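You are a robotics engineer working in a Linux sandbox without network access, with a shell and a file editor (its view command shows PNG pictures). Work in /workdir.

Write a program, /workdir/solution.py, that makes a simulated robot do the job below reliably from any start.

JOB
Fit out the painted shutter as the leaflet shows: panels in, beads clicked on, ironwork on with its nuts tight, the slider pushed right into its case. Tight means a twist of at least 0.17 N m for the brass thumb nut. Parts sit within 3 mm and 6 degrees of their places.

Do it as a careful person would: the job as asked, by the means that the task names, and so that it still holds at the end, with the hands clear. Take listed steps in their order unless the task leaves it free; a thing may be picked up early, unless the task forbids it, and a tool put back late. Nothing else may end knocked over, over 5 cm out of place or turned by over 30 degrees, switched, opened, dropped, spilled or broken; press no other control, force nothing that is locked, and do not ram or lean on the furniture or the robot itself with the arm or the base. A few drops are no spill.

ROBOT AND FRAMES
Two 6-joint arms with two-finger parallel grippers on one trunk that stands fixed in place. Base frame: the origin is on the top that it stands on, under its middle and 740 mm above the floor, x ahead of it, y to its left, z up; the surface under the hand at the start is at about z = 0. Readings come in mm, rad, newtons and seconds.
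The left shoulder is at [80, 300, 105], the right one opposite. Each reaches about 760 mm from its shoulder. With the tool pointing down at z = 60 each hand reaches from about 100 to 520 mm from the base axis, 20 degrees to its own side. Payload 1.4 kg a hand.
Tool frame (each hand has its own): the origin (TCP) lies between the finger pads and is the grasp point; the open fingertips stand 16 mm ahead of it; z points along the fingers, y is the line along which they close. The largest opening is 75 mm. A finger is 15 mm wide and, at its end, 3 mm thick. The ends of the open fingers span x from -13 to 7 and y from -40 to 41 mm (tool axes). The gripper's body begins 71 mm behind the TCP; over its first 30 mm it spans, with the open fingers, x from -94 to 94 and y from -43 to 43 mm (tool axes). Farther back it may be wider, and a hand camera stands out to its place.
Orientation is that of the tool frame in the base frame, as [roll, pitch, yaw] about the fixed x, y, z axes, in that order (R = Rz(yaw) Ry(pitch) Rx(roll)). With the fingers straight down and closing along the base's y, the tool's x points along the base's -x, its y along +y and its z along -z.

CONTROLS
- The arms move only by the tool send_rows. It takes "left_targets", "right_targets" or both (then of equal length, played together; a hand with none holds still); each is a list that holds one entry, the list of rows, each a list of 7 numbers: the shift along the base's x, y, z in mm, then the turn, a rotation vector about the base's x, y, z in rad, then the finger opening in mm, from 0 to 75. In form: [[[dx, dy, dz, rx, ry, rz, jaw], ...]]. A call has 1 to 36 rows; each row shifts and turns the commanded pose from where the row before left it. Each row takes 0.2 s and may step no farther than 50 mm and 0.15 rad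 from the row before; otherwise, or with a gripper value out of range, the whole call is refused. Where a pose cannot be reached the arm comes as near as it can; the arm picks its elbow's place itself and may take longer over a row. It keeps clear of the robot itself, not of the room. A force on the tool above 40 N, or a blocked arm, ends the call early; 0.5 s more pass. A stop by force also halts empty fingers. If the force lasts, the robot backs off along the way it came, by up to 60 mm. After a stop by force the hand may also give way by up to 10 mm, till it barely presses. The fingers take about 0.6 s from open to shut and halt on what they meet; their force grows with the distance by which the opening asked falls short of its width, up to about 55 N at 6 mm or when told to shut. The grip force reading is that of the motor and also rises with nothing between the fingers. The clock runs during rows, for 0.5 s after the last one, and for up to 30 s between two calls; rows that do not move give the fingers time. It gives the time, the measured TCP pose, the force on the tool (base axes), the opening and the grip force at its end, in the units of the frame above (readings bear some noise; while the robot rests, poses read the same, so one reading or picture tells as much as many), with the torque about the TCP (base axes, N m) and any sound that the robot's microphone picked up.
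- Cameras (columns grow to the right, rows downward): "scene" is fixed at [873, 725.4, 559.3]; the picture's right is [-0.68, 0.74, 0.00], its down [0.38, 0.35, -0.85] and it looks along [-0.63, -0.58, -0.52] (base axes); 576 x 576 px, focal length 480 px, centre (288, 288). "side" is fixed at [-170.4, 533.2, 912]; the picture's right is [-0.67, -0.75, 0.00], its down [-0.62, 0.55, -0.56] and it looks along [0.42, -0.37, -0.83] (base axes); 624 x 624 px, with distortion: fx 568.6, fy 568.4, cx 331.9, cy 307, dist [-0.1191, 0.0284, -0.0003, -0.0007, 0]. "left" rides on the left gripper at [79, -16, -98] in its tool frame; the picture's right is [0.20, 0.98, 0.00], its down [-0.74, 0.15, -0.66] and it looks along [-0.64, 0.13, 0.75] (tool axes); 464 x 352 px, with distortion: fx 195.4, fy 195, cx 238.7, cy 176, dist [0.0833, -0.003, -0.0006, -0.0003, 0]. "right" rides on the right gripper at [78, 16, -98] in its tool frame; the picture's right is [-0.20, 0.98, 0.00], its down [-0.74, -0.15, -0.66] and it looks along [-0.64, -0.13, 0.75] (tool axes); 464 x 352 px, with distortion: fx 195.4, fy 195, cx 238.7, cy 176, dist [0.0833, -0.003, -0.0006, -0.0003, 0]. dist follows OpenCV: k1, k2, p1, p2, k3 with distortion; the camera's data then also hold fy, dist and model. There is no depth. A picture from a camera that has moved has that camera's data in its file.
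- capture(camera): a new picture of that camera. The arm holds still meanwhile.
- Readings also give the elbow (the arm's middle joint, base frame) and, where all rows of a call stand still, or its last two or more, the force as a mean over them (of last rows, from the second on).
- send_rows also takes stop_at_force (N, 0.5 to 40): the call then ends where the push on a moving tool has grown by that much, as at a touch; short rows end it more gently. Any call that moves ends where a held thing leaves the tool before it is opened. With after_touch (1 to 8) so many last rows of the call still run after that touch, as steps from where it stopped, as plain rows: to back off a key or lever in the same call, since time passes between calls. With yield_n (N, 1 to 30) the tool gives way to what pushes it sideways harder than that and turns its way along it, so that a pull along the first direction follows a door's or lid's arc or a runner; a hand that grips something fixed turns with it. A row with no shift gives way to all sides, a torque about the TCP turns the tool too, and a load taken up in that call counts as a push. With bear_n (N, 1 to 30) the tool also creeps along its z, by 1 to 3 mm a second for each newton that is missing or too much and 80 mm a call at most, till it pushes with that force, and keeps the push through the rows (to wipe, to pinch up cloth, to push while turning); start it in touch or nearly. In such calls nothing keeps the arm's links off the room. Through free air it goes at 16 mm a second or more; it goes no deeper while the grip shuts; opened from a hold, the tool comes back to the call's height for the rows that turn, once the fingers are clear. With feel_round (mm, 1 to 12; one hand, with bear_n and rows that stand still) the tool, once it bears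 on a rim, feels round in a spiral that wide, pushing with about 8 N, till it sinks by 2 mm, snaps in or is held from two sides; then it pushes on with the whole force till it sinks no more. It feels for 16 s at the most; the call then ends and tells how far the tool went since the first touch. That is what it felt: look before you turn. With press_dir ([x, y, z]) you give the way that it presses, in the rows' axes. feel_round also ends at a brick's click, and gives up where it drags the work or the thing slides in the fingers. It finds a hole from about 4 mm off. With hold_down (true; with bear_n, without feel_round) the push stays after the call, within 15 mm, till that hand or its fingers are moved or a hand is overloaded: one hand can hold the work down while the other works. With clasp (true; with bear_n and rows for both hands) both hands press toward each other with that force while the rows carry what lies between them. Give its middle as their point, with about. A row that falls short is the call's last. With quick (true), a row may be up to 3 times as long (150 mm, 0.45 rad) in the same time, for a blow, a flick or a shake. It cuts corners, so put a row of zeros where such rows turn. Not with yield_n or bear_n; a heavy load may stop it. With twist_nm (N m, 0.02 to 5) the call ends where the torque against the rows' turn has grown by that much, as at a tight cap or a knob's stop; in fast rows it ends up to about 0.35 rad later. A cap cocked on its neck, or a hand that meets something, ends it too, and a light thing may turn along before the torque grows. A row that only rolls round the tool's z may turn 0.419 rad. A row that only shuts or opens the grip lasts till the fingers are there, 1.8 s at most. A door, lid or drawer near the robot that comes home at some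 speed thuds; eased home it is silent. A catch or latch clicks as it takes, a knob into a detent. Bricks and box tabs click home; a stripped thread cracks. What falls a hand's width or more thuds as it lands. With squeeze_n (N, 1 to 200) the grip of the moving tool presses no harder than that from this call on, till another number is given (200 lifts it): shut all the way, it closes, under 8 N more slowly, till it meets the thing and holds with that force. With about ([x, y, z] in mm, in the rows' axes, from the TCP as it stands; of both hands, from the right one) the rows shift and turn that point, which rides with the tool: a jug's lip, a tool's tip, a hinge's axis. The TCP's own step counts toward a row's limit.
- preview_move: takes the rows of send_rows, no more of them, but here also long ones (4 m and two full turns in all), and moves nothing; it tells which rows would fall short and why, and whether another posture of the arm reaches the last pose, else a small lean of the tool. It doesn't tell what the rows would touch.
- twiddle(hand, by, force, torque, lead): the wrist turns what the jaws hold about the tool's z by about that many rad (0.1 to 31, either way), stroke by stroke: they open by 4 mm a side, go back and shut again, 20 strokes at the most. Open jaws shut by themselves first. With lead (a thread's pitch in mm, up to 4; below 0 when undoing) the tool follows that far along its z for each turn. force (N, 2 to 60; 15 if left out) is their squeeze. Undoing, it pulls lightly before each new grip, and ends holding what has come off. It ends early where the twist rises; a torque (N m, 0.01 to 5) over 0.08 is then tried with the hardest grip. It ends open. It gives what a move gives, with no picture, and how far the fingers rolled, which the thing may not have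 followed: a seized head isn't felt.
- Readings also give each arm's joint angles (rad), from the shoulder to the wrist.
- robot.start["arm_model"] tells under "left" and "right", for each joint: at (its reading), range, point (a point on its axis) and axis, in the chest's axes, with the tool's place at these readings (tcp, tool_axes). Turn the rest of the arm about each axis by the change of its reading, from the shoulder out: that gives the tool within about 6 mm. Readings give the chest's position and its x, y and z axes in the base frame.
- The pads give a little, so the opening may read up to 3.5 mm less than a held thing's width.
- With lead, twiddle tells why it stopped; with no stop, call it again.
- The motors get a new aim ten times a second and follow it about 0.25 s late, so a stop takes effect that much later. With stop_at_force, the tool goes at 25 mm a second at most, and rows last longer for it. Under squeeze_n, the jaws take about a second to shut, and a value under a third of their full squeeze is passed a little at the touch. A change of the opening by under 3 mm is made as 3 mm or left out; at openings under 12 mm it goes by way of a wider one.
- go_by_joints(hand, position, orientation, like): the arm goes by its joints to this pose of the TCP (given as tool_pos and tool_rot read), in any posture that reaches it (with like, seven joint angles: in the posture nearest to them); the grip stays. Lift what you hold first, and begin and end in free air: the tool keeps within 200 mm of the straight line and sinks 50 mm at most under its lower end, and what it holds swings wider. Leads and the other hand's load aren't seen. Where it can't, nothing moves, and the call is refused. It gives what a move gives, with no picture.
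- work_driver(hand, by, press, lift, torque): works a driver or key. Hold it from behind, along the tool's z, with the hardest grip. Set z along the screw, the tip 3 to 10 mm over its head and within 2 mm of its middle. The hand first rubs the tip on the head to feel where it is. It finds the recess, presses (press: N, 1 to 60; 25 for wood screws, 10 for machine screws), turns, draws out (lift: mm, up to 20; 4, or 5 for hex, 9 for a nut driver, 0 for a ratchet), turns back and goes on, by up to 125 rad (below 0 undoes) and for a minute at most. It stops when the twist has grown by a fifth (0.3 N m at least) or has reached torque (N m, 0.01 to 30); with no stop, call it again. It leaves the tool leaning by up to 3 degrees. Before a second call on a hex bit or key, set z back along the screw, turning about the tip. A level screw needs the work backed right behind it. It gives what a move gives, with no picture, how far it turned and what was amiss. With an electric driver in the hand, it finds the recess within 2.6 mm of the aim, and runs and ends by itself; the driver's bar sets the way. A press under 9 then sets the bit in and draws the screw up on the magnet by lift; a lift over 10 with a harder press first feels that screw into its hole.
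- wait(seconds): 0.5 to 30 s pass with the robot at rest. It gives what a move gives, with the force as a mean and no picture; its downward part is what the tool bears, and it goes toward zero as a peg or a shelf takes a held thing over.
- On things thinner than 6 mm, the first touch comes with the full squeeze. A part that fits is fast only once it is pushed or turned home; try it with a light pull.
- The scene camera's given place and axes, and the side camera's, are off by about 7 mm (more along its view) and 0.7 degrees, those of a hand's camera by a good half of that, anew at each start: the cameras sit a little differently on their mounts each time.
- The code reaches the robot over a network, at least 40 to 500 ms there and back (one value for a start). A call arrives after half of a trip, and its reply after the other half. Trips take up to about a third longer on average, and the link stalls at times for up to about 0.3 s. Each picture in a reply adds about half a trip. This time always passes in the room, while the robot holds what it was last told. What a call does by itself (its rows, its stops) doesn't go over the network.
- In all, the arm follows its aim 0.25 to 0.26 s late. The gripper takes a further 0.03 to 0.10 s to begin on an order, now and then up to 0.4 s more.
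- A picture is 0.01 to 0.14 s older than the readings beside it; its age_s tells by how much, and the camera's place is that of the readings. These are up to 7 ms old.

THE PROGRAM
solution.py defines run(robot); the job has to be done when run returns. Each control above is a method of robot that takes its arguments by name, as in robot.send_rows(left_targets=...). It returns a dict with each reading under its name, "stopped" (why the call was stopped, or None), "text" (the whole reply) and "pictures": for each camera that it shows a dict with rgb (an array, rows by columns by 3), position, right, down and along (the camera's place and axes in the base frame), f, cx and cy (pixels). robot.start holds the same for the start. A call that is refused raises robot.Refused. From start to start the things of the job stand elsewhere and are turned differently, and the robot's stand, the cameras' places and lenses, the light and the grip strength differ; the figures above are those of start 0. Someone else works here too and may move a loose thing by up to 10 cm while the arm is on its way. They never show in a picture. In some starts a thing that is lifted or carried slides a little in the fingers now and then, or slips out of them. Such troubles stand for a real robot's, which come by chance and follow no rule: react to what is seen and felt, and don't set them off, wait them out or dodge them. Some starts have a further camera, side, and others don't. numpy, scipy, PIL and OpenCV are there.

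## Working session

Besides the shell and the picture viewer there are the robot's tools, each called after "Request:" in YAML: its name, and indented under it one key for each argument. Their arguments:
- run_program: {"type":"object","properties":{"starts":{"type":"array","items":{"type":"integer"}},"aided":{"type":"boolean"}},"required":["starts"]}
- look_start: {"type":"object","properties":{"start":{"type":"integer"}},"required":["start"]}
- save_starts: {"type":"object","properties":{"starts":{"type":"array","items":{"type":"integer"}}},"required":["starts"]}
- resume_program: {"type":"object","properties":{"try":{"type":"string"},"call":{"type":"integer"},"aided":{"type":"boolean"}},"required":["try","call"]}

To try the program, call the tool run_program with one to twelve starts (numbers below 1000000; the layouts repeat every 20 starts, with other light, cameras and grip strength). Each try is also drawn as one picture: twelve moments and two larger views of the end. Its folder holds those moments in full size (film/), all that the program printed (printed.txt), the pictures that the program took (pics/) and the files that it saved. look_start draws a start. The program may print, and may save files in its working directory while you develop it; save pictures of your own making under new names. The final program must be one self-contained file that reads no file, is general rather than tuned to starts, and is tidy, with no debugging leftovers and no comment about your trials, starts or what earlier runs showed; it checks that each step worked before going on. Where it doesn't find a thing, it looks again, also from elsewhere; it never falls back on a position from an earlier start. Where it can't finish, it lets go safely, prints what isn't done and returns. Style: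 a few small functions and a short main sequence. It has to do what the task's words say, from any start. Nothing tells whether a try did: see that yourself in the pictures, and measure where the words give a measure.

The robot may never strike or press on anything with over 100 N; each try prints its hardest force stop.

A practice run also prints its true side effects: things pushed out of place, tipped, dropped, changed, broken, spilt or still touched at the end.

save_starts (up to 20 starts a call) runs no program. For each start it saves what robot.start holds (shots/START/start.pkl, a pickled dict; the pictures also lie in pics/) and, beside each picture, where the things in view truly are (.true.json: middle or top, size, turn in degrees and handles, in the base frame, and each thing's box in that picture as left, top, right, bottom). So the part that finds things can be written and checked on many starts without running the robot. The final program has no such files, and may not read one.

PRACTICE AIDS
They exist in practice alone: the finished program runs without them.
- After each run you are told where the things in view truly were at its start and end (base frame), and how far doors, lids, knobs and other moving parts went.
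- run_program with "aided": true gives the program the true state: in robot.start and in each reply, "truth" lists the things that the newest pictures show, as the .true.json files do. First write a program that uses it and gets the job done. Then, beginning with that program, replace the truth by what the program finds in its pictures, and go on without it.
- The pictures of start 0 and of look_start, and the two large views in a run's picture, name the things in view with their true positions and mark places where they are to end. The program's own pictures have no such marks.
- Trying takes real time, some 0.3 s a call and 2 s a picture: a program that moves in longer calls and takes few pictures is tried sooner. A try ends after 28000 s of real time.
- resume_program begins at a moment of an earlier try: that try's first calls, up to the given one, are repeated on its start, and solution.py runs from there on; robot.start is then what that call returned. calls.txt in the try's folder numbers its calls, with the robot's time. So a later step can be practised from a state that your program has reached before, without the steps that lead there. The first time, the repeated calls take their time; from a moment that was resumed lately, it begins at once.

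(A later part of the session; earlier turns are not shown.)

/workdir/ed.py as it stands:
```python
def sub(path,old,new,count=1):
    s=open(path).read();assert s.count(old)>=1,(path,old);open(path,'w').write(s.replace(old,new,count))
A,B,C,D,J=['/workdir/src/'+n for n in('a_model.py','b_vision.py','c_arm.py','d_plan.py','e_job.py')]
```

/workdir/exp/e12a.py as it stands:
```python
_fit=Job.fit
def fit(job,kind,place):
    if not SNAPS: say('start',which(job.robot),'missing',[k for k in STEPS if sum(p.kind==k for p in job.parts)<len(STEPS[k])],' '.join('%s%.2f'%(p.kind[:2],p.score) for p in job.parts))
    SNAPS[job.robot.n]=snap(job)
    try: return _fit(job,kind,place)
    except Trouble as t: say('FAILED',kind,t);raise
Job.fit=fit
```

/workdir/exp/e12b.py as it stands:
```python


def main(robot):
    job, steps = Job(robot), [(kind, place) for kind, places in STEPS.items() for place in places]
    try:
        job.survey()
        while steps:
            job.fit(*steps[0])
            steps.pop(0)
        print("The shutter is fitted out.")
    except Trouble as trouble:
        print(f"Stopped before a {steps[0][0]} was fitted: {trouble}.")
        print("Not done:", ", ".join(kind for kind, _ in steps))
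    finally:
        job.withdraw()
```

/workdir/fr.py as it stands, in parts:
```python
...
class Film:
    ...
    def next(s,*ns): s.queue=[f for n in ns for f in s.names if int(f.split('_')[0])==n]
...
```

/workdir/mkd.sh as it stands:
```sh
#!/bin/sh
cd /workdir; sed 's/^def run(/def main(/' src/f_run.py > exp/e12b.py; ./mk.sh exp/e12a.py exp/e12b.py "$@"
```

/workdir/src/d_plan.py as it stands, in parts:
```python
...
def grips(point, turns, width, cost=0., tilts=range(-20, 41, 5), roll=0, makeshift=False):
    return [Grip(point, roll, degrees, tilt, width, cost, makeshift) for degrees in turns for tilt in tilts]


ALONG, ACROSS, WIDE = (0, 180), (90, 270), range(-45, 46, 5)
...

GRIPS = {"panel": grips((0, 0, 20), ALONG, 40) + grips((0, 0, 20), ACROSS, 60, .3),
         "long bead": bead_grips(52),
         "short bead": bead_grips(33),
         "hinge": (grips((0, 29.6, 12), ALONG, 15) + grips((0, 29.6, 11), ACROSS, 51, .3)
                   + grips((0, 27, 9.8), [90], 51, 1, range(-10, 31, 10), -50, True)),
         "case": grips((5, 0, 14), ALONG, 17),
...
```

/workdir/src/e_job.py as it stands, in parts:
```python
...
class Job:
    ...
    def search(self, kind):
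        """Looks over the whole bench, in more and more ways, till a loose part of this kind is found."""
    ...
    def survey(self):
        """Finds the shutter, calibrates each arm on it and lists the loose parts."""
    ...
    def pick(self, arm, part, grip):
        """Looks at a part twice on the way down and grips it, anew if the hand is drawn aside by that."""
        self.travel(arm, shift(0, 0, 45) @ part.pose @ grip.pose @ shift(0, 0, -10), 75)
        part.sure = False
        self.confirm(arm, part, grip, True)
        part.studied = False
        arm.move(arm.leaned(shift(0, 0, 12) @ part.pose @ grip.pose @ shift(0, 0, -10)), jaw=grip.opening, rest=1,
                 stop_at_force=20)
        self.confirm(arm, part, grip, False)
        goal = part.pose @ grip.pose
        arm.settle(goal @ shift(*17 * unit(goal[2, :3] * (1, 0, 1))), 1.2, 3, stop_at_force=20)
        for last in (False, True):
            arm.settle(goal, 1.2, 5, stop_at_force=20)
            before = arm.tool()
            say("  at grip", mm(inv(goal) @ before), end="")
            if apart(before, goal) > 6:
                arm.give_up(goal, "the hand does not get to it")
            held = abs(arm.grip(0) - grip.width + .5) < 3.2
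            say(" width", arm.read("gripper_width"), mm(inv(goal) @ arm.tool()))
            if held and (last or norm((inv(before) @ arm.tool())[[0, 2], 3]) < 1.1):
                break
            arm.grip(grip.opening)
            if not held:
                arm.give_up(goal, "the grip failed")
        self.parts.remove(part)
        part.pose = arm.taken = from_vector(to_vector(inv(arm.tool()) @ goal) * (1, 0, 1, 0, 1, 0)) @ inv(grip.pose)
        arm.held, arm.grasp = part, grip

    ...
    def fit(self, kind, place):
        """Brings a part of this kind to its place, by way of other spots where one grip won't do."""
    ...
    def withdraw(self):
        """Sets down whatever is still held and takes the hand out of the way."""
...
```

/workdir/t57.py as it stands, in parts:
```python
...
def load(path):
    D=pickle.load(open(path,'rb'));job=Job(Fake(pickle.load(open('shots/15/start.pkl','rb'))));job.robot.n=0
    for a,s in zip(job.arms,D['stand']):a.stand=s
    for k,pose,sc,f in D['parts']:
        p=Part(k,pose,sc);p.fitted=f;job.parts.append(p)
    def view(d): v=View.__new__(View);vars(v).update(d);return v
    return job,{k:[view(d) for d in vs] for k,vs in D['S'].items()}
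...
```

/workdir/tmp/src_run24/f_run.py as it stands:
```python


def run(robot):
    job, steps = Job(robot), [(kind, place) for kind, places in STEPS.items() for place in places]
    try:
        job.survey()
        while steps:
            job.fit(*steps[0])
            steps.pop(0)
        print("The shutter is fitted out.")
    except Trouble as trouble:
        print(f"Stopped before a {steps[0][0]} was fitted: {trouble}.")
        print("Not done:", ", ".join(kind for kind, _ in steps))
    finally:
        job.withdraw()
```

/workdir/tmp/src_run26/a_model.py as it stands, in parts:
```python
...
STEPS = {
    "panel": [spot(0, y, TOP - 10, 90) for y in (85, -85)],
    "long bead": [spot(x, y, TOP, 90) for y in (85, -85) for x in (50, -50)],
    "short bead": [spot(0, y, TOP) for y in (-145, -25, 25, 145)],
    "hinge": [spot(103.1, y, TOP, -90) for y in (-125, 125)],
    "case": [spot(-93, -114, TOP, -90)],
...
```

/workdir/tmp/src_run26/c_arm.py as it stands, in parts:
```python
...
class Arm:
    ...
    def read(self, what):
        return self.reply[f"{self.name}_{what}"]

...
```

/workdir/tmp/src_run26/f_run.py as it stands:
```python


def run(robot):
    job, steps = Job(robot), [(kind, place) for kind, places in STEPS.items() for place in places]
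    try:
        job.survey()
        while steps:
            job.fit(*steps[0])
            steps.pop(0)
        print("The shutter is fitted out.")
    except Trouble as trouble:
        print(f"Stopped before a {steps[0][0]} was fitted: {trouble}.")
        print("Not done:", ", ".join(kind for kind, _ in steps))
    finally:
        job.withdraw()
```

```bash
cd /workdir && cat src/dev.py; cat src/b_vision.py | sed -n 1,140p
```

```text
# ======== DEV
import pickle, time, re, os, traceback
np.set_printoptions(precision=1,suppress=True,linewidth=200)
FILES={}
def out(name,mode='wb'):
    if name not in FILES: FILES[name]=open(name,mode)
    return FILES[name]
def keep(name,item): pickle.dump(item,out(name));out(name).flush()
def say(*a,end='\n'): print(*a,end=end,file=out('say.txt','w'),flush=True)
class Overtime(BaseException): pass
WALL=7000
def mm(T): return '('+' '.join('%.1f'%v for v in to_vector(T)*(1,1,1,57.3,57.3,57.3))+')'
def brief(arm):
    t=[l for l in arm.reply['text'].split('\n') if not re.match(r'(left|right)[_ ](tool|force|moment|grip|joint|elbow|mean)|chest|time_s|truth',l)]
    t=re.sub(r'; the commanded pose[^/]*| \((left|right) hand\)|the (left|right) tool |stopped in ','',' / '.join(t)).replace('the force on the tool changed by as much as was asked','FORCE')
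    return 'F%s w%.1f %s'%(np.array(arm.read('force')),arm.read('gripper_width'),t[:200])
def light(r): return {**r,'pictures':{c:None for c in r.get('pictures',{})}}
class Rec:
    def __init__(s,robot):
        s.r=robot; s.Refused=robot.Refused; s.start=robot.start; s.truth=robot.start.get('truth'); s.n=0; s.t0=time.time(); s.waited=s.sim=s.previews=0
        keep('log.stream',('start',{},light(robot.start)))
    def __getattr__(s,n):
        if n.startswith('__'): raise AttributeError(n)
        def f(**k):
            t=time.time()
            if t-s.t0>WALL: raise Overtime
            r=getattr(s.r,n)(**k)
            if n=='preview_move': s.previews+=1;return r
            r['wall']=time.time()-t; r['cpu']=time.process_time(); s.waited+=r['wall']; s.sim=r.get('time_s',s.sim)
            keep('log.stream',(n,k,light(r))); s.truth=r.get('truth',s.truth); s.n+=1
            return r
        return f
def snap(job):
    d=dict(parts=[(p.kind,p.pose,p.score,p.fitted) for p in job.parts],working=job.working and job.working.name,
      arms=[{k:v for k,v in vars(a).items() if k not in('robot','held','grasp','sounds','previewed','other','strokes')} for a in job.arms])
    for a in d['arms']: a['reply']={k:v for k,v in a['reply'].items() if k!='pictures'}
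    return pickle.loads(pickle.dumps(d))
def restore(job,d):
    job.parts=[]
    for k,pose,sc,f in d['parts']:
        p=Part(k,pose,sc);p.fitted=f;p.sure=True;job.parts.append(p)
    for a,v in zip(job.arms,d['arms']):
        vars(a).update(v)
        if a.name==d['working']:job.working=a
SNAPS={};LOOKS=[]
_learn=Arm.learn
def learn(arm,view,parts,**k):
    a=_learn(arm,view,parts,**k);view.look=dict(n=view.n,arm=arm.name,pose=view.pose.copy(),mount=arm.mount,gains=arm.gains,width=view.width,agreement=a,held=False,
        part=None,parts=[(q.kind,q.pose.copy(),q.fitted) for q in parts]);LOOKS.append(view.look)
    return a
Arm.learn=learn
def note_held(view,arm,parts):
    view.look.update(held=True,part=(arm.held.kind,arm.held.pose.copy(),arm.held.score),before=arm.taken.copy(),parts=[(q.kind,q.pose.copy(),q.fitted) for q in parts])
def note_part(views,p):
    for v in views:v.look.update(part=(p.kind,p.pose.copy(),p.score),parts=[q for q in v.look['parts'] if q[2] or q[0]!=p.kind or norm((q[1]-p.pose)[:3,3])>25])
def after_tight(job,arm):pass
TABLE={0: [873.0, 725.0, 559.0], 1: [1027.0, 992.0, 647.0], 2: [854.0, 797.0, 456.0], 3: [-318.0, 815.0, 563.0], 4: [-587.0, 935.0, 531.0], 5: [3.0, 67.0, 1156.0], 6: [961.0, 1674.0, 510.0], 7: [210.0, 1009.0, 592.0], 8: [-634.0, 1102.0, 386.0], 9: [-28.0, 1021.0, 346.0], 10: [-471.0, 1146.0, 544.0], 11: [-560.0, 1190.0, 486.0], 12: [-376.0, 1110.0, 614.0], 13: [933.0, 1055.0, 650.0], 14: [-586.0, 1020.0, 522.0], 15: [-360.0, 915.0, 499.0], 16: [7.0, -493.0, 1036.0], 17: [-269.0, 966.0, 570.0], 18: [217.0, 1426.0, 553.0], 19: [17.0, -571.0, 898.0]}
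def which(R): return min(TABLE,key=lambda s:norm(np.subtract(R.start["pictures"]["scene"]["position"],TABLE[s])))
_capture=Arm.capture
def capture(arm):
    v=_capture(arm);v.n=getattr(arm.robot,'n',0);return v
Arm.capture=capture
def run(robot):
    R=Rec(robot);t=time.process_time()
    try: main(R)
    except Overtime: say('OVERTIME');print('OVERTIME')
    except Exception: say(traceback.format_exc());print('CRASH')
    finally:
        import resource
        say('calls',R.n,'previews',R.previews,'cpu %.0f'%(time.process_time()-t),'waited %.0f'%R.waited,'wall %.0f'%(time.time()-R.t0),'sim',R.sim,'MB',resource.getrusage(0).ru_maxrss//1024)
        pickle.dump(SNAPS,open('snaps.pkl','wb'));pickle.dump(LOOKS,open('looks.pkl','wb'))
# ---------------------------------------------------------------- pictures


def tint(rgb):
    """Colours in the terms of COLOURS."""
    v = np.log(np.maximum(rgb, 0) + 8)
    return np.stack([.45 * v.mean(-1), v[..., 0] - v[..., 1], v[..., 2] - v[..., 1]], -1)


class View:
    """A picture with its lens, its camera's pose and a mask of the pixels that show the room."""

    def __init__(self, picture):
        self.rgb = picture["rgb"].astype(np.float32)
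        self.focal = np.array([picture["f"], picture.get("fy", picture["f"])])
        self.centre = np.array([picture["cx"], picture["cy"]]) - .5
        self.lens = np.array(picture.get("dist", np.zeros(5)))
        self.pose = shift(*picture["position"])
        axes = np.array([picture["right"], picture["down"], picture["along"]]).T
        self.pose[:3, :3] = Rotation.from_matrix(axes).as_matrix()
        self.free = np.zeros(self.rgb.shape[:2], bool)
        self.free[2:-2, 2:-2] = True

    def pixels(self, points):
        """Where points, given in the camera's axes, are seen."""
        x, y = (np.clip(points[..., i] / np.maximum(points[..., 2], 1), -2, 2) for i in (0, 1))
        r, k = x * x + y * y, self.lens
        scale = 1 + r * (k[0] + k[1] * r)
        return self.centre + self.focal * np.stack([x * scale + 2 * k[2] * x * y + k[3] * (r + 2 * x * x),
                                                    y * scale + 2 * k[3] * x * y + k[2] * (r + 2 * y * y)], -1)

    def normals(self, points, tangents):
        """Normals of edges in the picture, and the pixels that these edges move per mm along each axis."""
        normal = unit(self.pixels(points + .1 * unit(tangents)) - self.pixels(points))[:, ::-1] * (1, -1)
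        moves = [((self.pixels(points + d) - self.pixels(points - d)) * normal).sum(1) for d in np.eye(3) / 2]
        return normal, np.stack(moves, 1)

    def shows(self, pixels):
        i = np.rint(pixels).astype(int)
        return self.free[i[..., 1].clip(0, self.free.shape[0] - 1), i[..., 0].clip(0, self.free.shape[1] - 1)]

    def without(self, parts, material):
        """A copy that does not show what these parts have of a material."""
        view, known = copy.copy(self), np.zeros(self.free.shape, np.uint8)
        for part in parts:
            for corners, m in part.shape.solids:
                points = carry(inv(self.pose) @ part.pose, corners)
                if m == material and points[:, 2].min() > 20:
                    cv2.fillConvexPoly(known, cv2.convexHull(np.rint(self.pixels(points)).astype(np.int32)), 1)
        view.free = self.free & (cv2.dilate(known, np.ones((3, 3))) == 0)
        return view

    def colours(self, pixels):
        u = pixels.astype(np.float32)
        return cv2.remap(self.rgb, u[..., 0], u[..., 1], cv2.INTER_CUBIC, borderMode=cv2.BORDER_REPLICATE)


def cast(scene, rays):
    """First hits of rays from the camera in a scene of (shape, pose in the camera's axes)."""
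    depth, material, normal = np.full(len(rays), 1e9), np.full(len(rays), ANY), np.zeros_like(rays)
    for shape, pose in scene:
        some = np.flatnonzero(norm(np.cross(unit(rays), pose[:3, 3]), axis=1) < shape.radius)
        if len(some):
            t, m, n = shape.hit(inv(pose)[:3, 3], rays[some] @ pose[:3, :3])
            nearer = t < depth[some]
            some = some[nearer]
            depth[some], material[some], normal[some] = t[nearer], m[nearer], n[nearer] @ pose[:3, :3].T
    return depth, material, normal


def edge_points(shape, eye, focal):
    """Points with tangents, about 3 pixels apart, on the edges and hole rims that face the eye."""
    front = (shape.planes[:, :3] @ eye + shape.planes[:, 3] > 0)[shape.faces]
    sharp = shape.planes[shape.faces, :3].prod(1).sum(1) < .6
    a, b = shape.ends[(front[:, 0] != front[:, 1]) | (front[:, 0] & sharp)].transpose(1, 0, 2)
    sight = (a + b) / 2 - eye
    counts = np.ceil(norm(np.cross(b - a, unit(sight)), axis=1) * focal / norm(sight, axis=1) / 3)
    counts = counts.astype(int).clip(1, 150)
    edge = np.repeat(np.arange(len(counts)), counts)
    t = (np.arange(len(edge)) - (np.cumsum(counts) - counts)[edge] + .5) / counts[edge]
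    points, tangents = [a[edge] + (b - a)[edge] * t[:, None]], [(b - a)[edge]]
    for x, y, radius in shape.holes:
        sight = eye - (x, y, 0)
        if focal * (2 * radius * sight[2] - PLATE * norm(sight[:2])) / (sight @ sight) < 3.5:
            continue
        angle = np.arctan2(eye[1] - y, eye[0] - x) + np.radians(range(-75, 76, 25))
        out = np.c_[np.cos(angle), np.sin(angle), 0 * angle]
        points.append(radius * out + (x, y, PLATE))
        tangents.append(np.cross(out, (0, 0, 1)))
    return np.vstack(points), np.vstack(tangents), np.arange(sum(map(len, points))) >= len(edge)


def outline(view, shape, pose, scene, creases):
    """Visible points of a shape's edges, in the camera's axes.

    Each comes with its normal, its moves, the materials on both sides and its flank: 0 or 1 at the ends, else 2.
    """
    points, tangents, rim = edge_points(shape, inv(pose)[:3, 3], view.focal[0])
    flank = np.where(rim | (abs(tangents[:, 0]) > abs(tangents[:, 1])), 2, points[:, 0] > 0)
    points, tangents = carry(pose, points), tangents @ pose[:3, :3].T
    keep = view.shows(view.pixels(points)) & (points[:, 2] > 20) & (norm(points, axis=1) < 680)
    points, tangents, rim, flank = points[keep], tangents[keep], rim[keep], flank[keep]
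    normal, moves = view.normals(points, tangents)
    aside = .5 * moves / np.maximum((moves ** 2).sum(1, keepdims=True), 1e-9)
    (t0, m0, n0), (t1, m1, n1) = cast(scene, points - aside), cast(scene, points + aside)
    hidden_by = (1 - np.maximum(t0, t1)) * norm(points, axis=1)
    keep = (hidden_by < 2.5) & (rim | (m0 != m1) | (abs(t0 - t1) > .04) | creases & ((n0 * n1).sum(1) < .6))
    sides = np.where(rim[:, None], ANY, np.c_[m0, m1])
    return points[keep], normal[keep], moves[keep], sides[keep], flank[keep]


def find_edges(view, pixels, normal, sides, reach):
    """Offset along each normal to the edge that best parts the expected materials, and its merit."""
    if not len(pixels):
        return np.zeros(0), np.zeros(0)
    steps = np.arange(-reach - 2.5, reach + 2.6, .5)
    line, along = pixels[:, None] + steps[:, None] * normal[:, None], normal[:, None, ::-1] * (1, -1)
    rgb = sum(view.colours(line + k * along) for k in (-1, 0, 1)) / 3
    slope = norm(rgb[:, 2:] - rgb[:, :-2], axis=-1)
    slope = (slope[:, :-2] + 2 * slope[:, 1:-1] + slope[:, 2:]) / 4
    before, here, after = slope[:, 2:-4], slope[:, 3:-3], slope[:, 4:-2]
    colour, steps = tint(rgb), steps[5:-5]
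    change, due = colour[:, 9:-1] - colour[:, 1:-9], (COLOURS[sides[:, 1]] - COLOURS[sides[:, 0]])[:, None]
    size, vague = norm(change, axis=-1), np.isin(sides, (ANY, STEEL))
    merit = (unit(change) * unit(due)).sum(-1) * (.6 * ramp(size, 0, .12) + .4 * ramp(size, 0, .4))
    for k, seen in enumerate((colour[:, 1:-9], colour[:, 9:-1])):
        off = norm((seen - COLOURS[sides[:, k], None])[..., 1:], axis=-1)
        merit *= np.exp(-(off / np.where(sides[:, k, None] == BRASS, 1.4, .7)) ** 2)
    plain = np.where((sides == BRASS).sum(1, keepdims=True) == 1, .22, .4) * ramp(size, 0, .15)
    merit = np.where(vague.any(1)[:, None], .7 * ramp(size, 0, .25), np.maximum(merit, plain))
    merit = np.where((sides == (ANY, BLACK)).all(1)[:, None], ramp(change[..., 0], 0, -.25), merit)
    merit *= (here >= before) & (here > after) & view.shows(line[:, 5:-5])
    merit *= ramp(here, 1, 5)
    best = np.arange(len(pixels)), (merit * np.exp(-.4 * (steps / reach) ** 2)).argmax(1)
    fine = .25 * (before - after)[best] / np.minimum((before - 2 * here + after)[best], -1e-6)
    return steps[best[1]] + fine.clip(-.5, .5), np.where(merit[best] > .2, merit[best], 0)


def edge_terms(view, shape, pose, scene, reach, creases=False):
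    """Normal equations for a small move of a shape in the camera's axes; per flank, points that fit and all points."""
```

```bash
cd /workdir && ls -d runs/*_start{17,37,57,117,217} ; for d in runs/*_start{37,57,117}; do echo == $d; [ -f $d/say.txt ] && grep -A7 -E "^hinge" $d/say.txt | grep -v track | cut -c1-170 | head -24; done
```

```text
runs/007_start17
runs/008_start17
runs/010_start17
runs/012_start37
runs/013_start37
runs/015_start17
runs/016_start57
runs/024_start117
runs/025_start117
runs/026_start117
runs/028_start217
runs/029_start217
runs/030_start217
runs/031_start217
runs/032_start217
runs/033_start217
== runs/012_start37
hinge 355 right tilt 35 cost 1.7 (155.0 320.7 8.9 0.0 0.1 68.3) -> (103.1 -125.0 36.7 0.0 0.0 -90.0)
  confirm 357 0.66 (0.7 1.3 -0.2 0.0 -0.2 0.4) 0.53
  confirm 359 0.74 (-0.5 -0.4 0.3 -0.1 -0.2 -0.1) 0.00
  at grip (2.0 2.1 0.9 -0.5 0.6 0.3) width 0.0 (0.2 1.4 0.0 -0.5 0.4 0.2)
  TROUBLE 368 the grip failed F[1.6 0.5 0.4] w27.0 
  locate 0.50 376 hinge 3 0.14 0.07 0.07 0.08 0.07 0.27 0.15 0.13 0.06 0.12 0.18 0.46 0.45 0.44 0.26 0.46 0.45 0.46 0.43 0.46 0.27 0.46 (213.1 317.7 8.3 -0.5 -0.4 3.9)
hinge 376 left tilt 20 cost 3.6 (213.1 317.7 8.3 -0.5 -0.4 3.9) -> (0.0 240.0 9.0 -0.0 -0.0 -90.0)
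  confirm 378 0.79 (-2.2 -0.2 -0.1 0.1 0.0 -0.1) 0.00
  confirm 380 0.77 (-1.7 -1.1 -0.0 0.1 0.1 0.0) 0.00
  at grip (-1.1 -0.4 0.3 0.3 0.1 0.0) width 15.0 (-1.2 0.6 0.5 0.1 -0.1 -0.1)
  set down 393 (0.8 1.6 -1.0 0.7 -0.4 -0.2) F[-0.8  1.6  9.6] w15.0 
  locate 0.54 405 hinge 3 0.42 0.20 0.13 0.07 0.26 0.26 0.18 0.26 0.10 0.06 0.24 0.55 0.52 0.53 0.53 0.52 0.53 0.53 0.53 0.53 0.52 0.53 (2.6 239.2 9.0 -0.3 -0.1 -90.4)
hinge 405 right tilt 5 cost 0.0 (2.6 239.2 9.0 -0.3 -0.1 -90.4) -> (103.1 -125.0 36.7 0.0 0.0 -90.0)
  confirm 407 0.63 (-0.3 -0.0 -0.2 0.1 -0.0 0.2) 0.00
  confirm 409 0.66 (-0.3 0.0 -0.0 0.0 0.1 -0.1) 0.00
  at grip (0.4 -0.0 -0.3 -0.1 -0.0 -0.1) width 15.0 (-0.1 0.3 -0.1 0.0 0.0 -0.2)
  hover 427 (0.0 0.1 15.7 0.1 -0.2 0.0)
--
hinge 437 left tilt 0 cost 3.0 (185.0 435.5 8.9 0.1 0.0 67.8) -> (0.0 240.0 9.0 0.0 0.0 90.0)
  confirm 440 0.54 (-1.2 0.3 -0.3 0.1 0.0 -0.2) 0.00
  confirm 442 0.60 (-0.2 -0.1 -0.4 0.1 -0.0 0.1) 0.00
  at grip (-0.3 -0.7 0.3 0.1 0.0 0.2) width 15.0 (-0.2 -0.3 0.2 0.1 0.0 0.2)
  set down 454 (0.5 -0.4 -0.8 -0.4 -0.2 0.1) F[-2.1  1.   4.7] w15.0 
hinge 459 right tilt 5 cost 0.0 (0.3 240.4 9.0 0.0 0.0 90.1) -> (103.1 125.0 36.7 0.0 0.0 -90.0)
== runs/013_start37
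hinge 32 right tilt 35 cost 1.6 (153.1 321.2 9.0 0.0 -0.0 68.5) -> (103.1 -125.0 36.7 0.0 0.0 -90.0)
  confirm 34 0.64 (1.3 -1.9 -0.4 0.1 -0.1 0.0) 0.21
  mistrust 0.54 0.46 [ 0.1 -0.2 -0. ]
  confirm 36 0.67 (1.0 0.5 0.0 -0.1 -0.1 -0.1) 0.00
  at grip (2.3 1.2 0.9 -0.4 0.3 0.4) width 0.0 (1.3 0.3 1.2 -0.0 0.2 0.2)
  TROUBLE 45 the grip failed F[1.1 0.7 0.3] w27.0 
  locate 0.62 53 hinge 3 0.14 0.17 0.06 0.04 0.06 0.24 0.18 0.11 0.11 0.10 0.39 0.33 0.31 0.32 0.31 0.32 0.00 0.31 0.00 0.31 0.32 0.32 (203.6 316.8 7.0 -0.1 -1.7 12.4)
hinge 53 left tilt 20 cost 3.7 (203.6 316.8 7.0 -0.1 -1.7 12.4) -> (-90.0 320.0 9.0 0.0 0.0 -45.0)
  confirm 55 0.75 (0.1 -0.4 0.4 0.0 0.2 0.4) 0.00
  mistrust 0.50 0.45 [-0.5  0.7 -0.7]
  confirm 57 0.75 (-0.0 0.2 0.4 -0.0 0.2 -0.0) 0.00
  at grip (0.9 0.0 -0.6 0.3 0.2 0.5) width 15.0 (-0.2 1.7 -0.4 -0.2 -0.1 0.4)
  at grip (-0.2 -0.5 -0.1 -0.1 -0.1 0.5) width 15.0 (-0.7 -1.8 -0.3 0.2 -0.2 0.1)
  set down 75 (0.2 -1.0 -1.3 -0.2 -0.4 -0.3) F[-0.2  1.4  5.6] w15.0 
hinge 80 right tilt 0 cost 0.0 (-90.6 319.2 9.0 0.0 0.0 -45.3) -> (103.1 -125.0 36.7 0.0 0.0 -90.0)
  confirm 82 0.70 (0.9 -0.2 -0.3 0.2 -0.0 0.1) 0.00
  mistrust 0.52 0.43 [ 0.  -0.1  0.1]
  confirm 84 0.77 (0.2 0.1 -0.2 0.1 0.1 0.2) 0.00
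  at grip (-0.2 0.2 0.9 0.1 -0.2 -0.0) width 15.0 (-0.2 -0.5 0.9 0.3 -0.2 -0.1)
--
hinge 113 left tilt 0 cost 3.1 (185.5 435.7 8.3 -0.2 0.1 67.6) -> (-90.0 320.0 9.0 0.0 0.0 135.0)
  mistrust 0.51 0.48 [0.2 0.1 0.3]
  confirm 115 0.52 (0.6 3.6 -0.5 0.2 -0.1 -0.0) 0.49
  mistrust 0.38 0.41 [ 1.7  1.9 -0.4]
== runs/016_start57
hinge 404 right tilt 35 cost 1.5 (152.9 321.0 8.9 0.0 0.0 68.8) -> (103.1 -125.0 36.7 0.0 0.0 -90.0)
  confirm 406 0.76 (0.8 -0.9 0.2 0.1 -0.2 -0.1) 0.09
  confirm 408 0.76 (-0.7 -0.3 0.4 -0.1 -0.1 -0.1) 0.00
  at grip (-0.1 0.6 0.4 -0.1 -0.2 -0.3) width 14.8 (-0.3 0.2 0.4 0.1 -0.2 -0.2)
  hover 431 (-0.1 0.4 15.4 0.0 -0.1 -0.3)
--
hinge 441 left tilt 0 cost 3.0 (185.0 436.2 7.7 -0.1 0.4 67.8) -> (0.0 280.0 9.0 0.0 0.0 135.0)
  confirm 443 0.51 (0.6 0.8 -0.2 0.1 0.1 -0.5) 0.00
  confirm 445 0.54 (0.3 -0.1 -0.2 0.1 -0.0 0.1) 0.00
  at grip (0.0 0.4 -0.5 -0.3 0.0 -0.0) width 15.2 (0.6 0.3 0.4 0.3 -0.1 -0.2)
  at grip (0.7 0.0 0.7 0.3 -0.1 -0.2) width 15.2 (0.4 0.4 0.5 0.4 -0.1 -0.2)
  set down 460 (1.0 -0.2 -1.1 -0.3 0.4 0.2) F[ 2.2 -1.9  0.8] w14.8 
hinge 466 right tilt -5 cost 0.0 (-0.6 280.9 9.0 0.0 0.0 135.2) -> (103.1 125.0 36.7 0.0 0.0 -90.0)
  confirm 468 0.73 (-0.8 0.5 0.0 0.1 -0.1 -0.2) 0.00
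  confirm 470 0.77 (0.9 0.4 -0.1 0.1 -0.1 0.2) 0.00
  at grip (-0.3 0.4 0.7 -0.0 0.1 -0.2) width 15.2 (-0.8 -0.1 1.0 0.2 0.1 -0.1)
  hover 492 (0.0 -0.1 14.9 0.1 0.0 -0.0)
== runs/024_start117
== runs/025_start117
hinge 348 right tilt 35 cost 1.7 (154.9 320.8 8.9 -0.0 0.0 68.4) -> (103.1 -125.0 36.7 0.0 0.0 -90.0)
  confirm 350 0.79 (0.4 1.7 0.2 -0.0 -0.3 0.2) 0.39
  confirm 352 0.77 (-0.2 0.2 0.4 -0.1 -0.2 -0.1) 0.00
  at grip (-0.3 -0.4 0.6 0.3 0.0 -0.0) width 14.8 (0.1 -0.9 -0.1 0.3 0.1 0.4)
  hover 374 (-0.3 -0.7 14.2 0.3 -0.0 0.3)
--
hinge 384 left tilt 0 cost 3.0 (185.1 436.1 9.0 0.0 0.0 67.8) -> (0.0 280.0 9.0 0.0 0.0 135.0)
  confirm 386 0.60 (-1.6 -0.2 -0.2 0.1 0.1 -0.5) 0.00
  confirm 388 0.66 (-0.1 0.0 -0.3 0.1 -0.0 0.5) 0.00
  at grip (0.6 0.7 0.2 0.1 0.4 0.3) width 15.2 (1.0 0.5 1.0 -0.0 0.3 0.2)
  set down 396 (-1.1 0.2 -0.7 -0.1 0.3 0.1) F[-0.9  0.3  0.7] w14.8 
hinge 401 right tilt -5 cost 0.0 (0.6 279.1 9.0 0.0 0.0 135.1) -> (103.1 125.0 36.7 0.0 0.0 -90.0)
  confirm 403 0.77 (0.7 1.9 -0.2 0.1 -0.1 -0.3) 0.00
  confirm 405 0.76 (0.7 0.6 -0.2 0.1 -0.1 0.4) 0.00
  at grip (0.1 0.4 -0.4 -0.1 0.0 -0.1) width 14.8 (0.1 0.4 -0.2 -0.1 0.0 -0.1)
  hover 423 (0.2 -0.2 15.3 0.3 0.1 0.1)
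== runs/026_start117
hinge 30 right tilt 35 cost 1.7 (155.0 320.8 8.9 -0.0 0.0 68.4) -> (103.1 -125.0 36.7 0.0 0.0 -90.0)
  confirm 32 0.69 (1.2 0.2 -0.2 0.1 -0.2 0.2) 0.49
  confirm 34 0.78 (0.1 0.4 0.3 -0.0 -0.2 -0.2) 0.00
  at grip (-0.1 0.2 0.4 0.1 0.0 -0.0) width 14.8 (-0.2 -0.3 0.7 0.2 -0.5 -0.1)
  INJECT miss (np.float64(-2.8), np.float64(2.0), 0)
--
hinge 72 right tilt -5 cost 0.1 (-92.2 -278.9 9.4 -0.1 -0.3 -90.2) -> (103.1 -125.0 36.7 0.0 0.0 -90.0)
  confirm 74 0.79 (-0.4 -0.2 -0.1 0.1 -0.1 -0.2) 0.00
  confirm 76 0.75 (0.0 -0.2 -0.3 0.2 -0.0 0.3) 0.00
  at grip (0.3 0.1 0.5 -0.1 0.0 -0.0) width 14.8 (0.7 0.4 0.6 -0.1 0.0 -0.2)
  hover 93 (0.1 0.1 15.3 -0.1 -0.3 0.2)
--
hinge 104 left tilt 0 cost 3.2 (185.5 436.0 9.0 0.0 0.0 67.7) -> (-90.0 320.0 9.0 0.0 0.0 180.0)
  mistrust 0.51 0.48 0.45 [ 0.   0.1 -0. ]
  confirm 106 0.62 (0.8 2.7 -0.4 0.1 -0.0 -0.2) 0.00
  mistrust 0.48 0.41 0.41 [ 0.   0.2 -0.2]
  confirm 108 0.67 (1.4 -0.3 -0.3 0.1 -0.0 0.5) 0.00
  at grip (0.6 0.2 0.3 0.4 -0.0 0.2) width 15.2 (0.7 1.0 1.6 -0.3 -0.1 0.1)
  at grip (0.1 -0.2 0.8 -0.1 0.0 -0.0) width 15.2 (-0.0 -0.4 1.0 0.0 0.0 -0.0)
--
hinge 126 right tilt -10 cost 0.1 (-89.6 320.5 9.0 -0.0 -0.0 -179.7) -> (103.1 125.0 36.7 0.0 0.0 -90.0)
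  confirm 128 0.79 (0.4 0.6 -0.1 0.2 -0.1 -0.1) 0.00
  confirm 130 0.76 (-0.5 0.3 -0.0 0.1 -0.1 0.1) 0.00
  at grip (0.4 -0.8 -0.3 -0.0 -0.0 0.1) width 15.2 (0.7 -1.2 0.5 0.4 0.4 0.1)
```

```bash
cd /workdir && for r in 028 029 030 031 032 033; do echo == $r; cat runs/${r}_start217/printed.txt | cut -c1-220 | head -14; done; grep -A9 -E "^hinge" runs/028_start217/say.txt | cut -c1-200 | head -14; cat runs/032_start217/say.txt | cut -c1-160 | head -8
```

```text
== 028
== 029
start 182.0 [455.2, 88.2, 28.0] [1.5, -0.5, -0.5] 26.5 None [([511.0, 201.0, 17.0], 0), ([481.0, 86.0, 17.0], 0)]
move 183.5 [505.0, 100.9, 102.5] [-1.0, -1.5, 0.2] 29.5 stopped in row 2 (right hand): the force on the tool passed its limit at 395 N (the readings are from after the stop); the commanded pose is now the measured one [(
cap None None None None None [([511.0, 201.0, 17.0], 0), ([954.0, -118.0, -330.0], 179)]
down 185.4 [503.1, 99.1, 99.8] [0.4, 1.4, 0.2] 26.5 None [([511.0, 201.0, 17.0], 0), ([984.0, -89.0, -697.0], 82)]
down 186.7 [502.9, 98.4, 98.3] [-0.6, 0.3, -0.3] 26.5 None [([511.0, 201.0, 17.0], 0), ([984.0, -89.0, -697.0], 82)]
down 188.1 [503.3, 98.4, 97.6] [1.8, 0.8, 0.7] 26.5 None [([511.0, 201.0, 17.0], 0), ([984.0, -89.0, -697.0], 82)]
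down 189.6 [502.8, 98.5, 95.7] [1.2, 1.4, -0.8] 26.5 None [([511.0, 201.0, 17.0], 0), ([984.0, -89.0, -697.0], 82)]
down 190.9 [502.9, 98.4, 94.8] [1.2, 1.4, -0.7] 26.5 None [([511.0, 201.0, 17.0], 0), ([984.0, -89.0, -697.0], 82)]
down 192.3 [502.9, 98.6, 92.9] [1.2, 0.8, 1.3] 26.5 None [([511.0, 201.0, 17.0], 0), ([984.0, -89.0, -697.0], 82)]
down 193.6 [502.5, 99.0, 91.6] [1.0, 0.5, 0.5] 26.5 None [([511.0, 201.0, 17.0], 0), ([984.0, -89.0, -697.0], 82)]
down 194.9 [502.3, 99.1, 90.8] [1.3, 2.3, 0.4] 26.5 None [([511.0, 201.0, 17.0], 0), ([984.0, -89.0, -697.0], 82)]
cap None None None None None [([511.0, 201.0, 17.0], 0), ([984.0, -89.0, -697.0], 82)]
== 030
wait [455.2, 88.2, 28.0] [0.0, -0.2, 0.5] None
0 29.1/-0 23.8/0 22.6/4 22.3/4 
1 28.9/0 25.2/-0 23.6/-0 23.2/1 
2 31.9/1 27.7/0 24.5/-0 23.5/1 
3 29.7/0 27.0/0 25.0/0 23.3/1 
4 31.1/0 27.2/0 24.2/-0 23.3/2 
5 27.1/0 25.1/0 23.8/-0 23.0/1 
6 31.2/0 27.5/1 24.0/-0 23.0/1 
7 30.0/1 27.2/1 24.2/0 23.3/1 
8 30.1/0 27.0/0 24.0/0 23.2/0 
9 29.7/1 27.9/0 25.3/0 23.3/-0 
10 30.6/-1 29.5/0 25.3/0 23.2/2 
11 30.0/1 27.2/0 24.3/-0 23.2/2 
12 31.6/0 26.5/0 25.7/-0 23.3/2 
== 031
[0, 0, 1.0] [455.0, 88.5, 28.2] [-0.9, -0.5, 0.6] ([481.0, 86.0, 17.0], 0) 
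[0, 0, 1.0] [455.0, 88.7, 28.5] [-0.4, -1.1, -0.5] ([481.0, 86.0, 17.0], 0) 
[0, 0, -0.5] [455.6, 88.7, 28.6] [-2.1, -1.2, -0.2] ([481.0, 86.0, 17.0], 0) 
[0, 0, -0.5] [455.6, 88.7, 28.6] [-1.1, -1.7, 0.1] ([481.0, 86.0, 17.0], 0) 
[0, 0, -0.5] [455.3, 88.9, 27.9] [-1.6, -0.5, -0.4] ([481.0, 86.0, 17.0], 0) 
[0, 0, -0.5] [455.3, 88.9, 27.9] [-1.4, -1.7, 0.0] ([481.0, 86.0, 17.0], 0) 
[0, 0, -0.5] [454.9, 88.5, 26.5] [0.3, 0.3, 0.8] ([481.0, 86.0, 17.0], 0) 
[0, 0, -0.5] [454.9, 88.5, 26.5] [1.4, 0.3, 0.3] ([481.0, 86.0, 17.0], 0) 
[0, 0, -0.5] [458.2, 88.8, 28.2] [1.9, 0.8, 0.3] ([555.0, 80.0, 17.0], 0) ol passed its limit at 131 N (the r
[0, 0, -0.5] [457.3, 88.2, 27.1] [1.0, 0.7, -0.1] ([555.0, 80.0, 17.0], 0) 
[0, 0, -0.5] [456.5, 87.7, 25.6] [0.4, 1.2, 0.1] ([555.0, 80.0, 17.0], 0) 
[0, 0, -0.5] [456.8, 87.5, 25.6] [0.5, 0.8, 0.6] ([555.0, 80.0, 17.0], 0) 
[0, 0, -0.5] [456.7, 87.5, 25.6] [1.6, -0.3, 0.6] ([555.0, 80.0, 17.0], 0) 
[0, 0, -0.5] [455.9, 87.2, 24.1] [0.6, 0.5, 0.7] ([555.0, 80.0, 17.0], 0) 
== 032
OVERTIME
== 033
[0, 0, 0] 0 [454.5, 88.6, 27.1] [1.1, -0.5, 4.1] 15.0 ([481.0, 86.0, 17.0], 0) 
[0, 0, 0] 27 [463.0, 87.8, 28.3] [2.0, -0.8, 0.7] 27.0 ([493.0, 78.0, 17.0], 0) 
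[0, 0, -2] 27 [462.5, 87.1, 26.6] [1.9, -0.4, 0.4] 27.0 ([493.0, 79.0, 17.0], 0) 
[0, 0, -2] 27 [462.7, 87.0, 25.5] [1.0, -0.2, 1.5] 27.0 ([492.0, 79.0, 17.0], 0) 
[0, 0, -2] 27 [463.5, 88.2, 25.1] [1.6, -0.7, 3.6] 27.0 ([492.0, 79.0, 17.0], 0) 
[0, 0, 2] 27 [463.4, 88.4, 25.5] [2.4, -1.2, 3.4] 27.0 ([492.0, 79.0, 17.0], 0) 
[0, 0, 0] 0 [463.5, 88.1, 26.9] [1.3, -1.3, 3.2] 15.0 ([495.0, 93.0, 17.0], 0) 
[0, 0, 30] 0 [452.3, 85.4, 46.4] [-0.8, -0.2, -2.0] 15.0 ([482.0, 91.0, 33.0], 3) 
[-30, 0, 30] 0 [420.8, 88.7, 77.6] [0.3, 0.4, -1.6] 15.0 ([448.0, 97.0, 64.0], 3) 
hinge 65 right tilt 35 cost 1.8 (154.9 321.0 9.0 0.1 0.0 68.2) -> (103.1 -125.0 36.7 0.0 0.0 -90.0)
  confirm 67 0.75 (0.7 1.5 0.2 0.0 -0.2 0.8) 0.15
  confirm 69 0.79 (-1.0 -0.6 0.3 -0.1 -0.1 -0.4) 0.00
  at grip (-69.8 -41.5 -47.2 10.8 -12.4 -4.6)  TROUBLE 72 the hand does not get to it F[-1.6 -0.8 -1.1] w29.5 heard: thud / stops so far: 1, the hardest at 395 N / row 2: the force on the tool passed 
  locate 0.10 81 hinge 3 0.00 0.00 0.00 0.00 0.00 0.00 0.00 0.00 0.00 0.00 0.00 0.00 0.00 0.00 0.00 0.00 0.00 0.00 0.00 0.10 0.06 0.00 (258.2 247.7 58.5 -122.7 -0.8 -36.8)
hinge 81 left tilt 0 cost 3.3 (185.4 435.9 9.0 0.0 -0.0 67.8) -> (-90.0 320.0 9.0 0.0 0.0 180.0)
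  mistrust 0.50 0.49 0.44 [0.1 0.1 0.1]
  confirm 83 0.63 (1.0 3.1 -0.3 0.1 -0.0 0.1) 0.00
  mistrust 0.43 0.36 0.35 [0.2 0.2 0. ]
  confirm 85 0.63 (0.6 0.3 -0.3 0.1 -0.0 -0.1) 0.00
  at grip (-0.3 0.1 -0.5 0.1 0.1 0.1) width 15.0 (0.2 0.2 -0.0 -0.1 -0.0 -0.0)
    track 0.73 0.73 (0.5 -0.4 0.6 0.5 -0.4 -0.2)
  set down 96 (-0.1 -0.1 -1.1 0.2 -0.1 0.1) F[-1.2  1.   5.7] w15.0 stops so far: 1, the hardest at 395 N
hinge 101 right tilt 0 cost 0.0 (-89.9 320.2 9.0 -0.0 -0.0 -179.9) -> (103.1 -125.0 36.7 0.0 0.0 -90.0)
0.74 0.78 0.75 0.75 0.71 0.48 0.59 [19.8  8.7  0.6] [ 0.4 -1.2 -0.2  0.8  1.6  3.6 -0.8 -0.5] [112.4 111.8 105.9]
0.85 0.80 0.83 0.79 0.79 0.73 0.66 [-14.6   1.9  -1.1] [ 0.2 -0.8 -0.2  0.5 -0.4 -2.1  0.3 -0.4] [96.4 89.7 86. ]
  confirm 36 0.76 (0.1 1.2 0.0 0.1 0.1 0.0) 0.00
  mistrust 0.49 0.42 0.39 [-0.1  0.2 -0.2]
  confirm 38 0.77 (0.0 0.0 0.1 -0.1 0.0 0.2) 0.00
  mistrust 0.46 0.42 0.39 [ 0.2  0.5 -0.1]
TOUCH left tilt 0 turn -0 z 16.5 moved 119 F[ 1.6 -0.9  0.9] w27.0 stops so far: 1, the hardest at 326 N / row 1: the force on the to
  confirm 48 0.57 (-0.6 1.6 0.5 -0.1 0.2 0.2) 0.00
```

```bash
cd /workdir && cp -r src tmp/src_run33 && cat > t70.py <<'E'
import pickle,glob,re,numpy as np,sys
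def stream(p):
    f=open(p,'rb')
    while True:
        try: yield pickle.load(f)
        except Exception: return
rows=[]
for d in sorted(glob.glob('runs/0[12]*_start*')):
    if int(d[5:8])<15: continue
    try: L=open(d+'/say.txt').read().split('\n'); S=list(stream(d+'/log.stream'))
    except Exception: continue
    for i,l in enumerate(L):
        m=re.match(r'hinge (\d+) (\w+) tilt (-?\d+)',l)
        if not m: continue
        g=next((x for x in L[i+1:i+9] if 'at grip' in x),None)
        if not g: continue
        v=[float(x) for x in re.search(r'\((.*?)\)',g).group(1).split()]
        w=re.search(r'width ([\d.]+)',g)
        if not w: continue
        t=np.radians(int(m[3]));dz=-(v[0]*np.sin(t)+v[2]*np.cos(t))
        zs=[]
        for n,k,r in S[int(m[1])+1:int(m[1])+25]:
            if n=='send_rows':
                tg=k.get(m[2]+'_targets')
                if tg and tg[0][-1][6]==0: break
                zs.append(r[m[2]+'_tool_pos'][2])
        zs=np.array(zs)-zs[-1]+dz
        rows.append((int(m[3]),float(w[1]),dz,zs.min(),zs[zs<8]))
print(len(rows))
a=np.array([r[:4] for r in rows]);print('final',np.percentile(a[:,2],[0,2,10,50,90,100]).round(1),'min',np.percentile(a[:,3],[0,2,10,50,90,100]).round(1))
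print('tilts',np.unique(a[:,0],return_counts=True),'across',(a[:,1]>40).sum())
np.set_printoptions(precision=1,suppress=True)
for r in sorted(rows,key=lambda r:r[3])[:10]:print(r[0],r[1],r[4])
print(np.percentile([r[4][0] for r in rows],[0,10,50,90,100]))
E
python t70.py
```

```text
93
final [-1.1 -1.  -0.7  0.   0.6  1.1] min [-2.8 -1.9 -1.2 -0.1  0.6  1.1]
tilts (array([-20., -15., -10.,  -5.,   0.,   5.,  10.,  15.,  20.,  25.,  30.,
        35.,  40.]), array([ 1,  1,  3, 10, 25, 11,  6,  5, 13,  4,  4,  5,  5])) across 24
20 49.3 [ 1.1 -2.8 -0.3]
25 49.0 [ 2.2  1.3 -2.1  0.3]
15 49.5 [ 3.5 -1.8 -0.5]
-5 14.8 [ 0.4 -1.6 -0.5]
20 49.2 [-0.1 -1.5  0.4]
15 49.2 [-1.5  0.5  0.3]
0 14.8 [ 1.6 -1.4 -0.3]
15 49.5 [ 3.9 -1.3 -1.2 -0.7]
0 15.1 [-1.3  0. ]
30 49.4 [-1.3 -0.7  0.2]
[-1.5 -0.5  1.   3.1  4.7]
```

```bash
cd /workdir && cat > tmp/p.py <<'E'
from ed import *
sub(D,'''         "hinge": (grips((0, 29.6, 12), ALONG, 15) + grips((0, 29.6, 11), ACROSS, 51, .3)
''','''         "hinge": (knuckle_grips() + grips((0, 29.6, 11), ACROSS, 51, .3)
''')
sub(D,'''GRIPS = {"panel"''','''def knuckle_grips():
    """Grips along a hinge's knuckle, each so high that the fingertip's lowest corner stays clear of the plate."""
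    return [grip for tilt in range(-20, 41, 5)
            for grip in grips((0, 29.6, 12.4 + min(abs(tilt), 25) / 16), ALONG, 15, (tilt / 28) ** 4, [tilt])]


GRIPS = {"panel"''')
sub(J,"for last in (False, True):","for last in (grip.makeshift, True):")
E
PYTHONPATH=. python tmp/p.py; cat > exp/e18.py <<'E'
def main(R):
    job=Job(R);job.survey()
    try:
        for place in STEPS['hinge']: job.fit('hinge',place)
    except Trouble as t: say('T',t)
    job.withdraw()
E
./mkd.sh exp/e18.py
```

```text
(no output)
```

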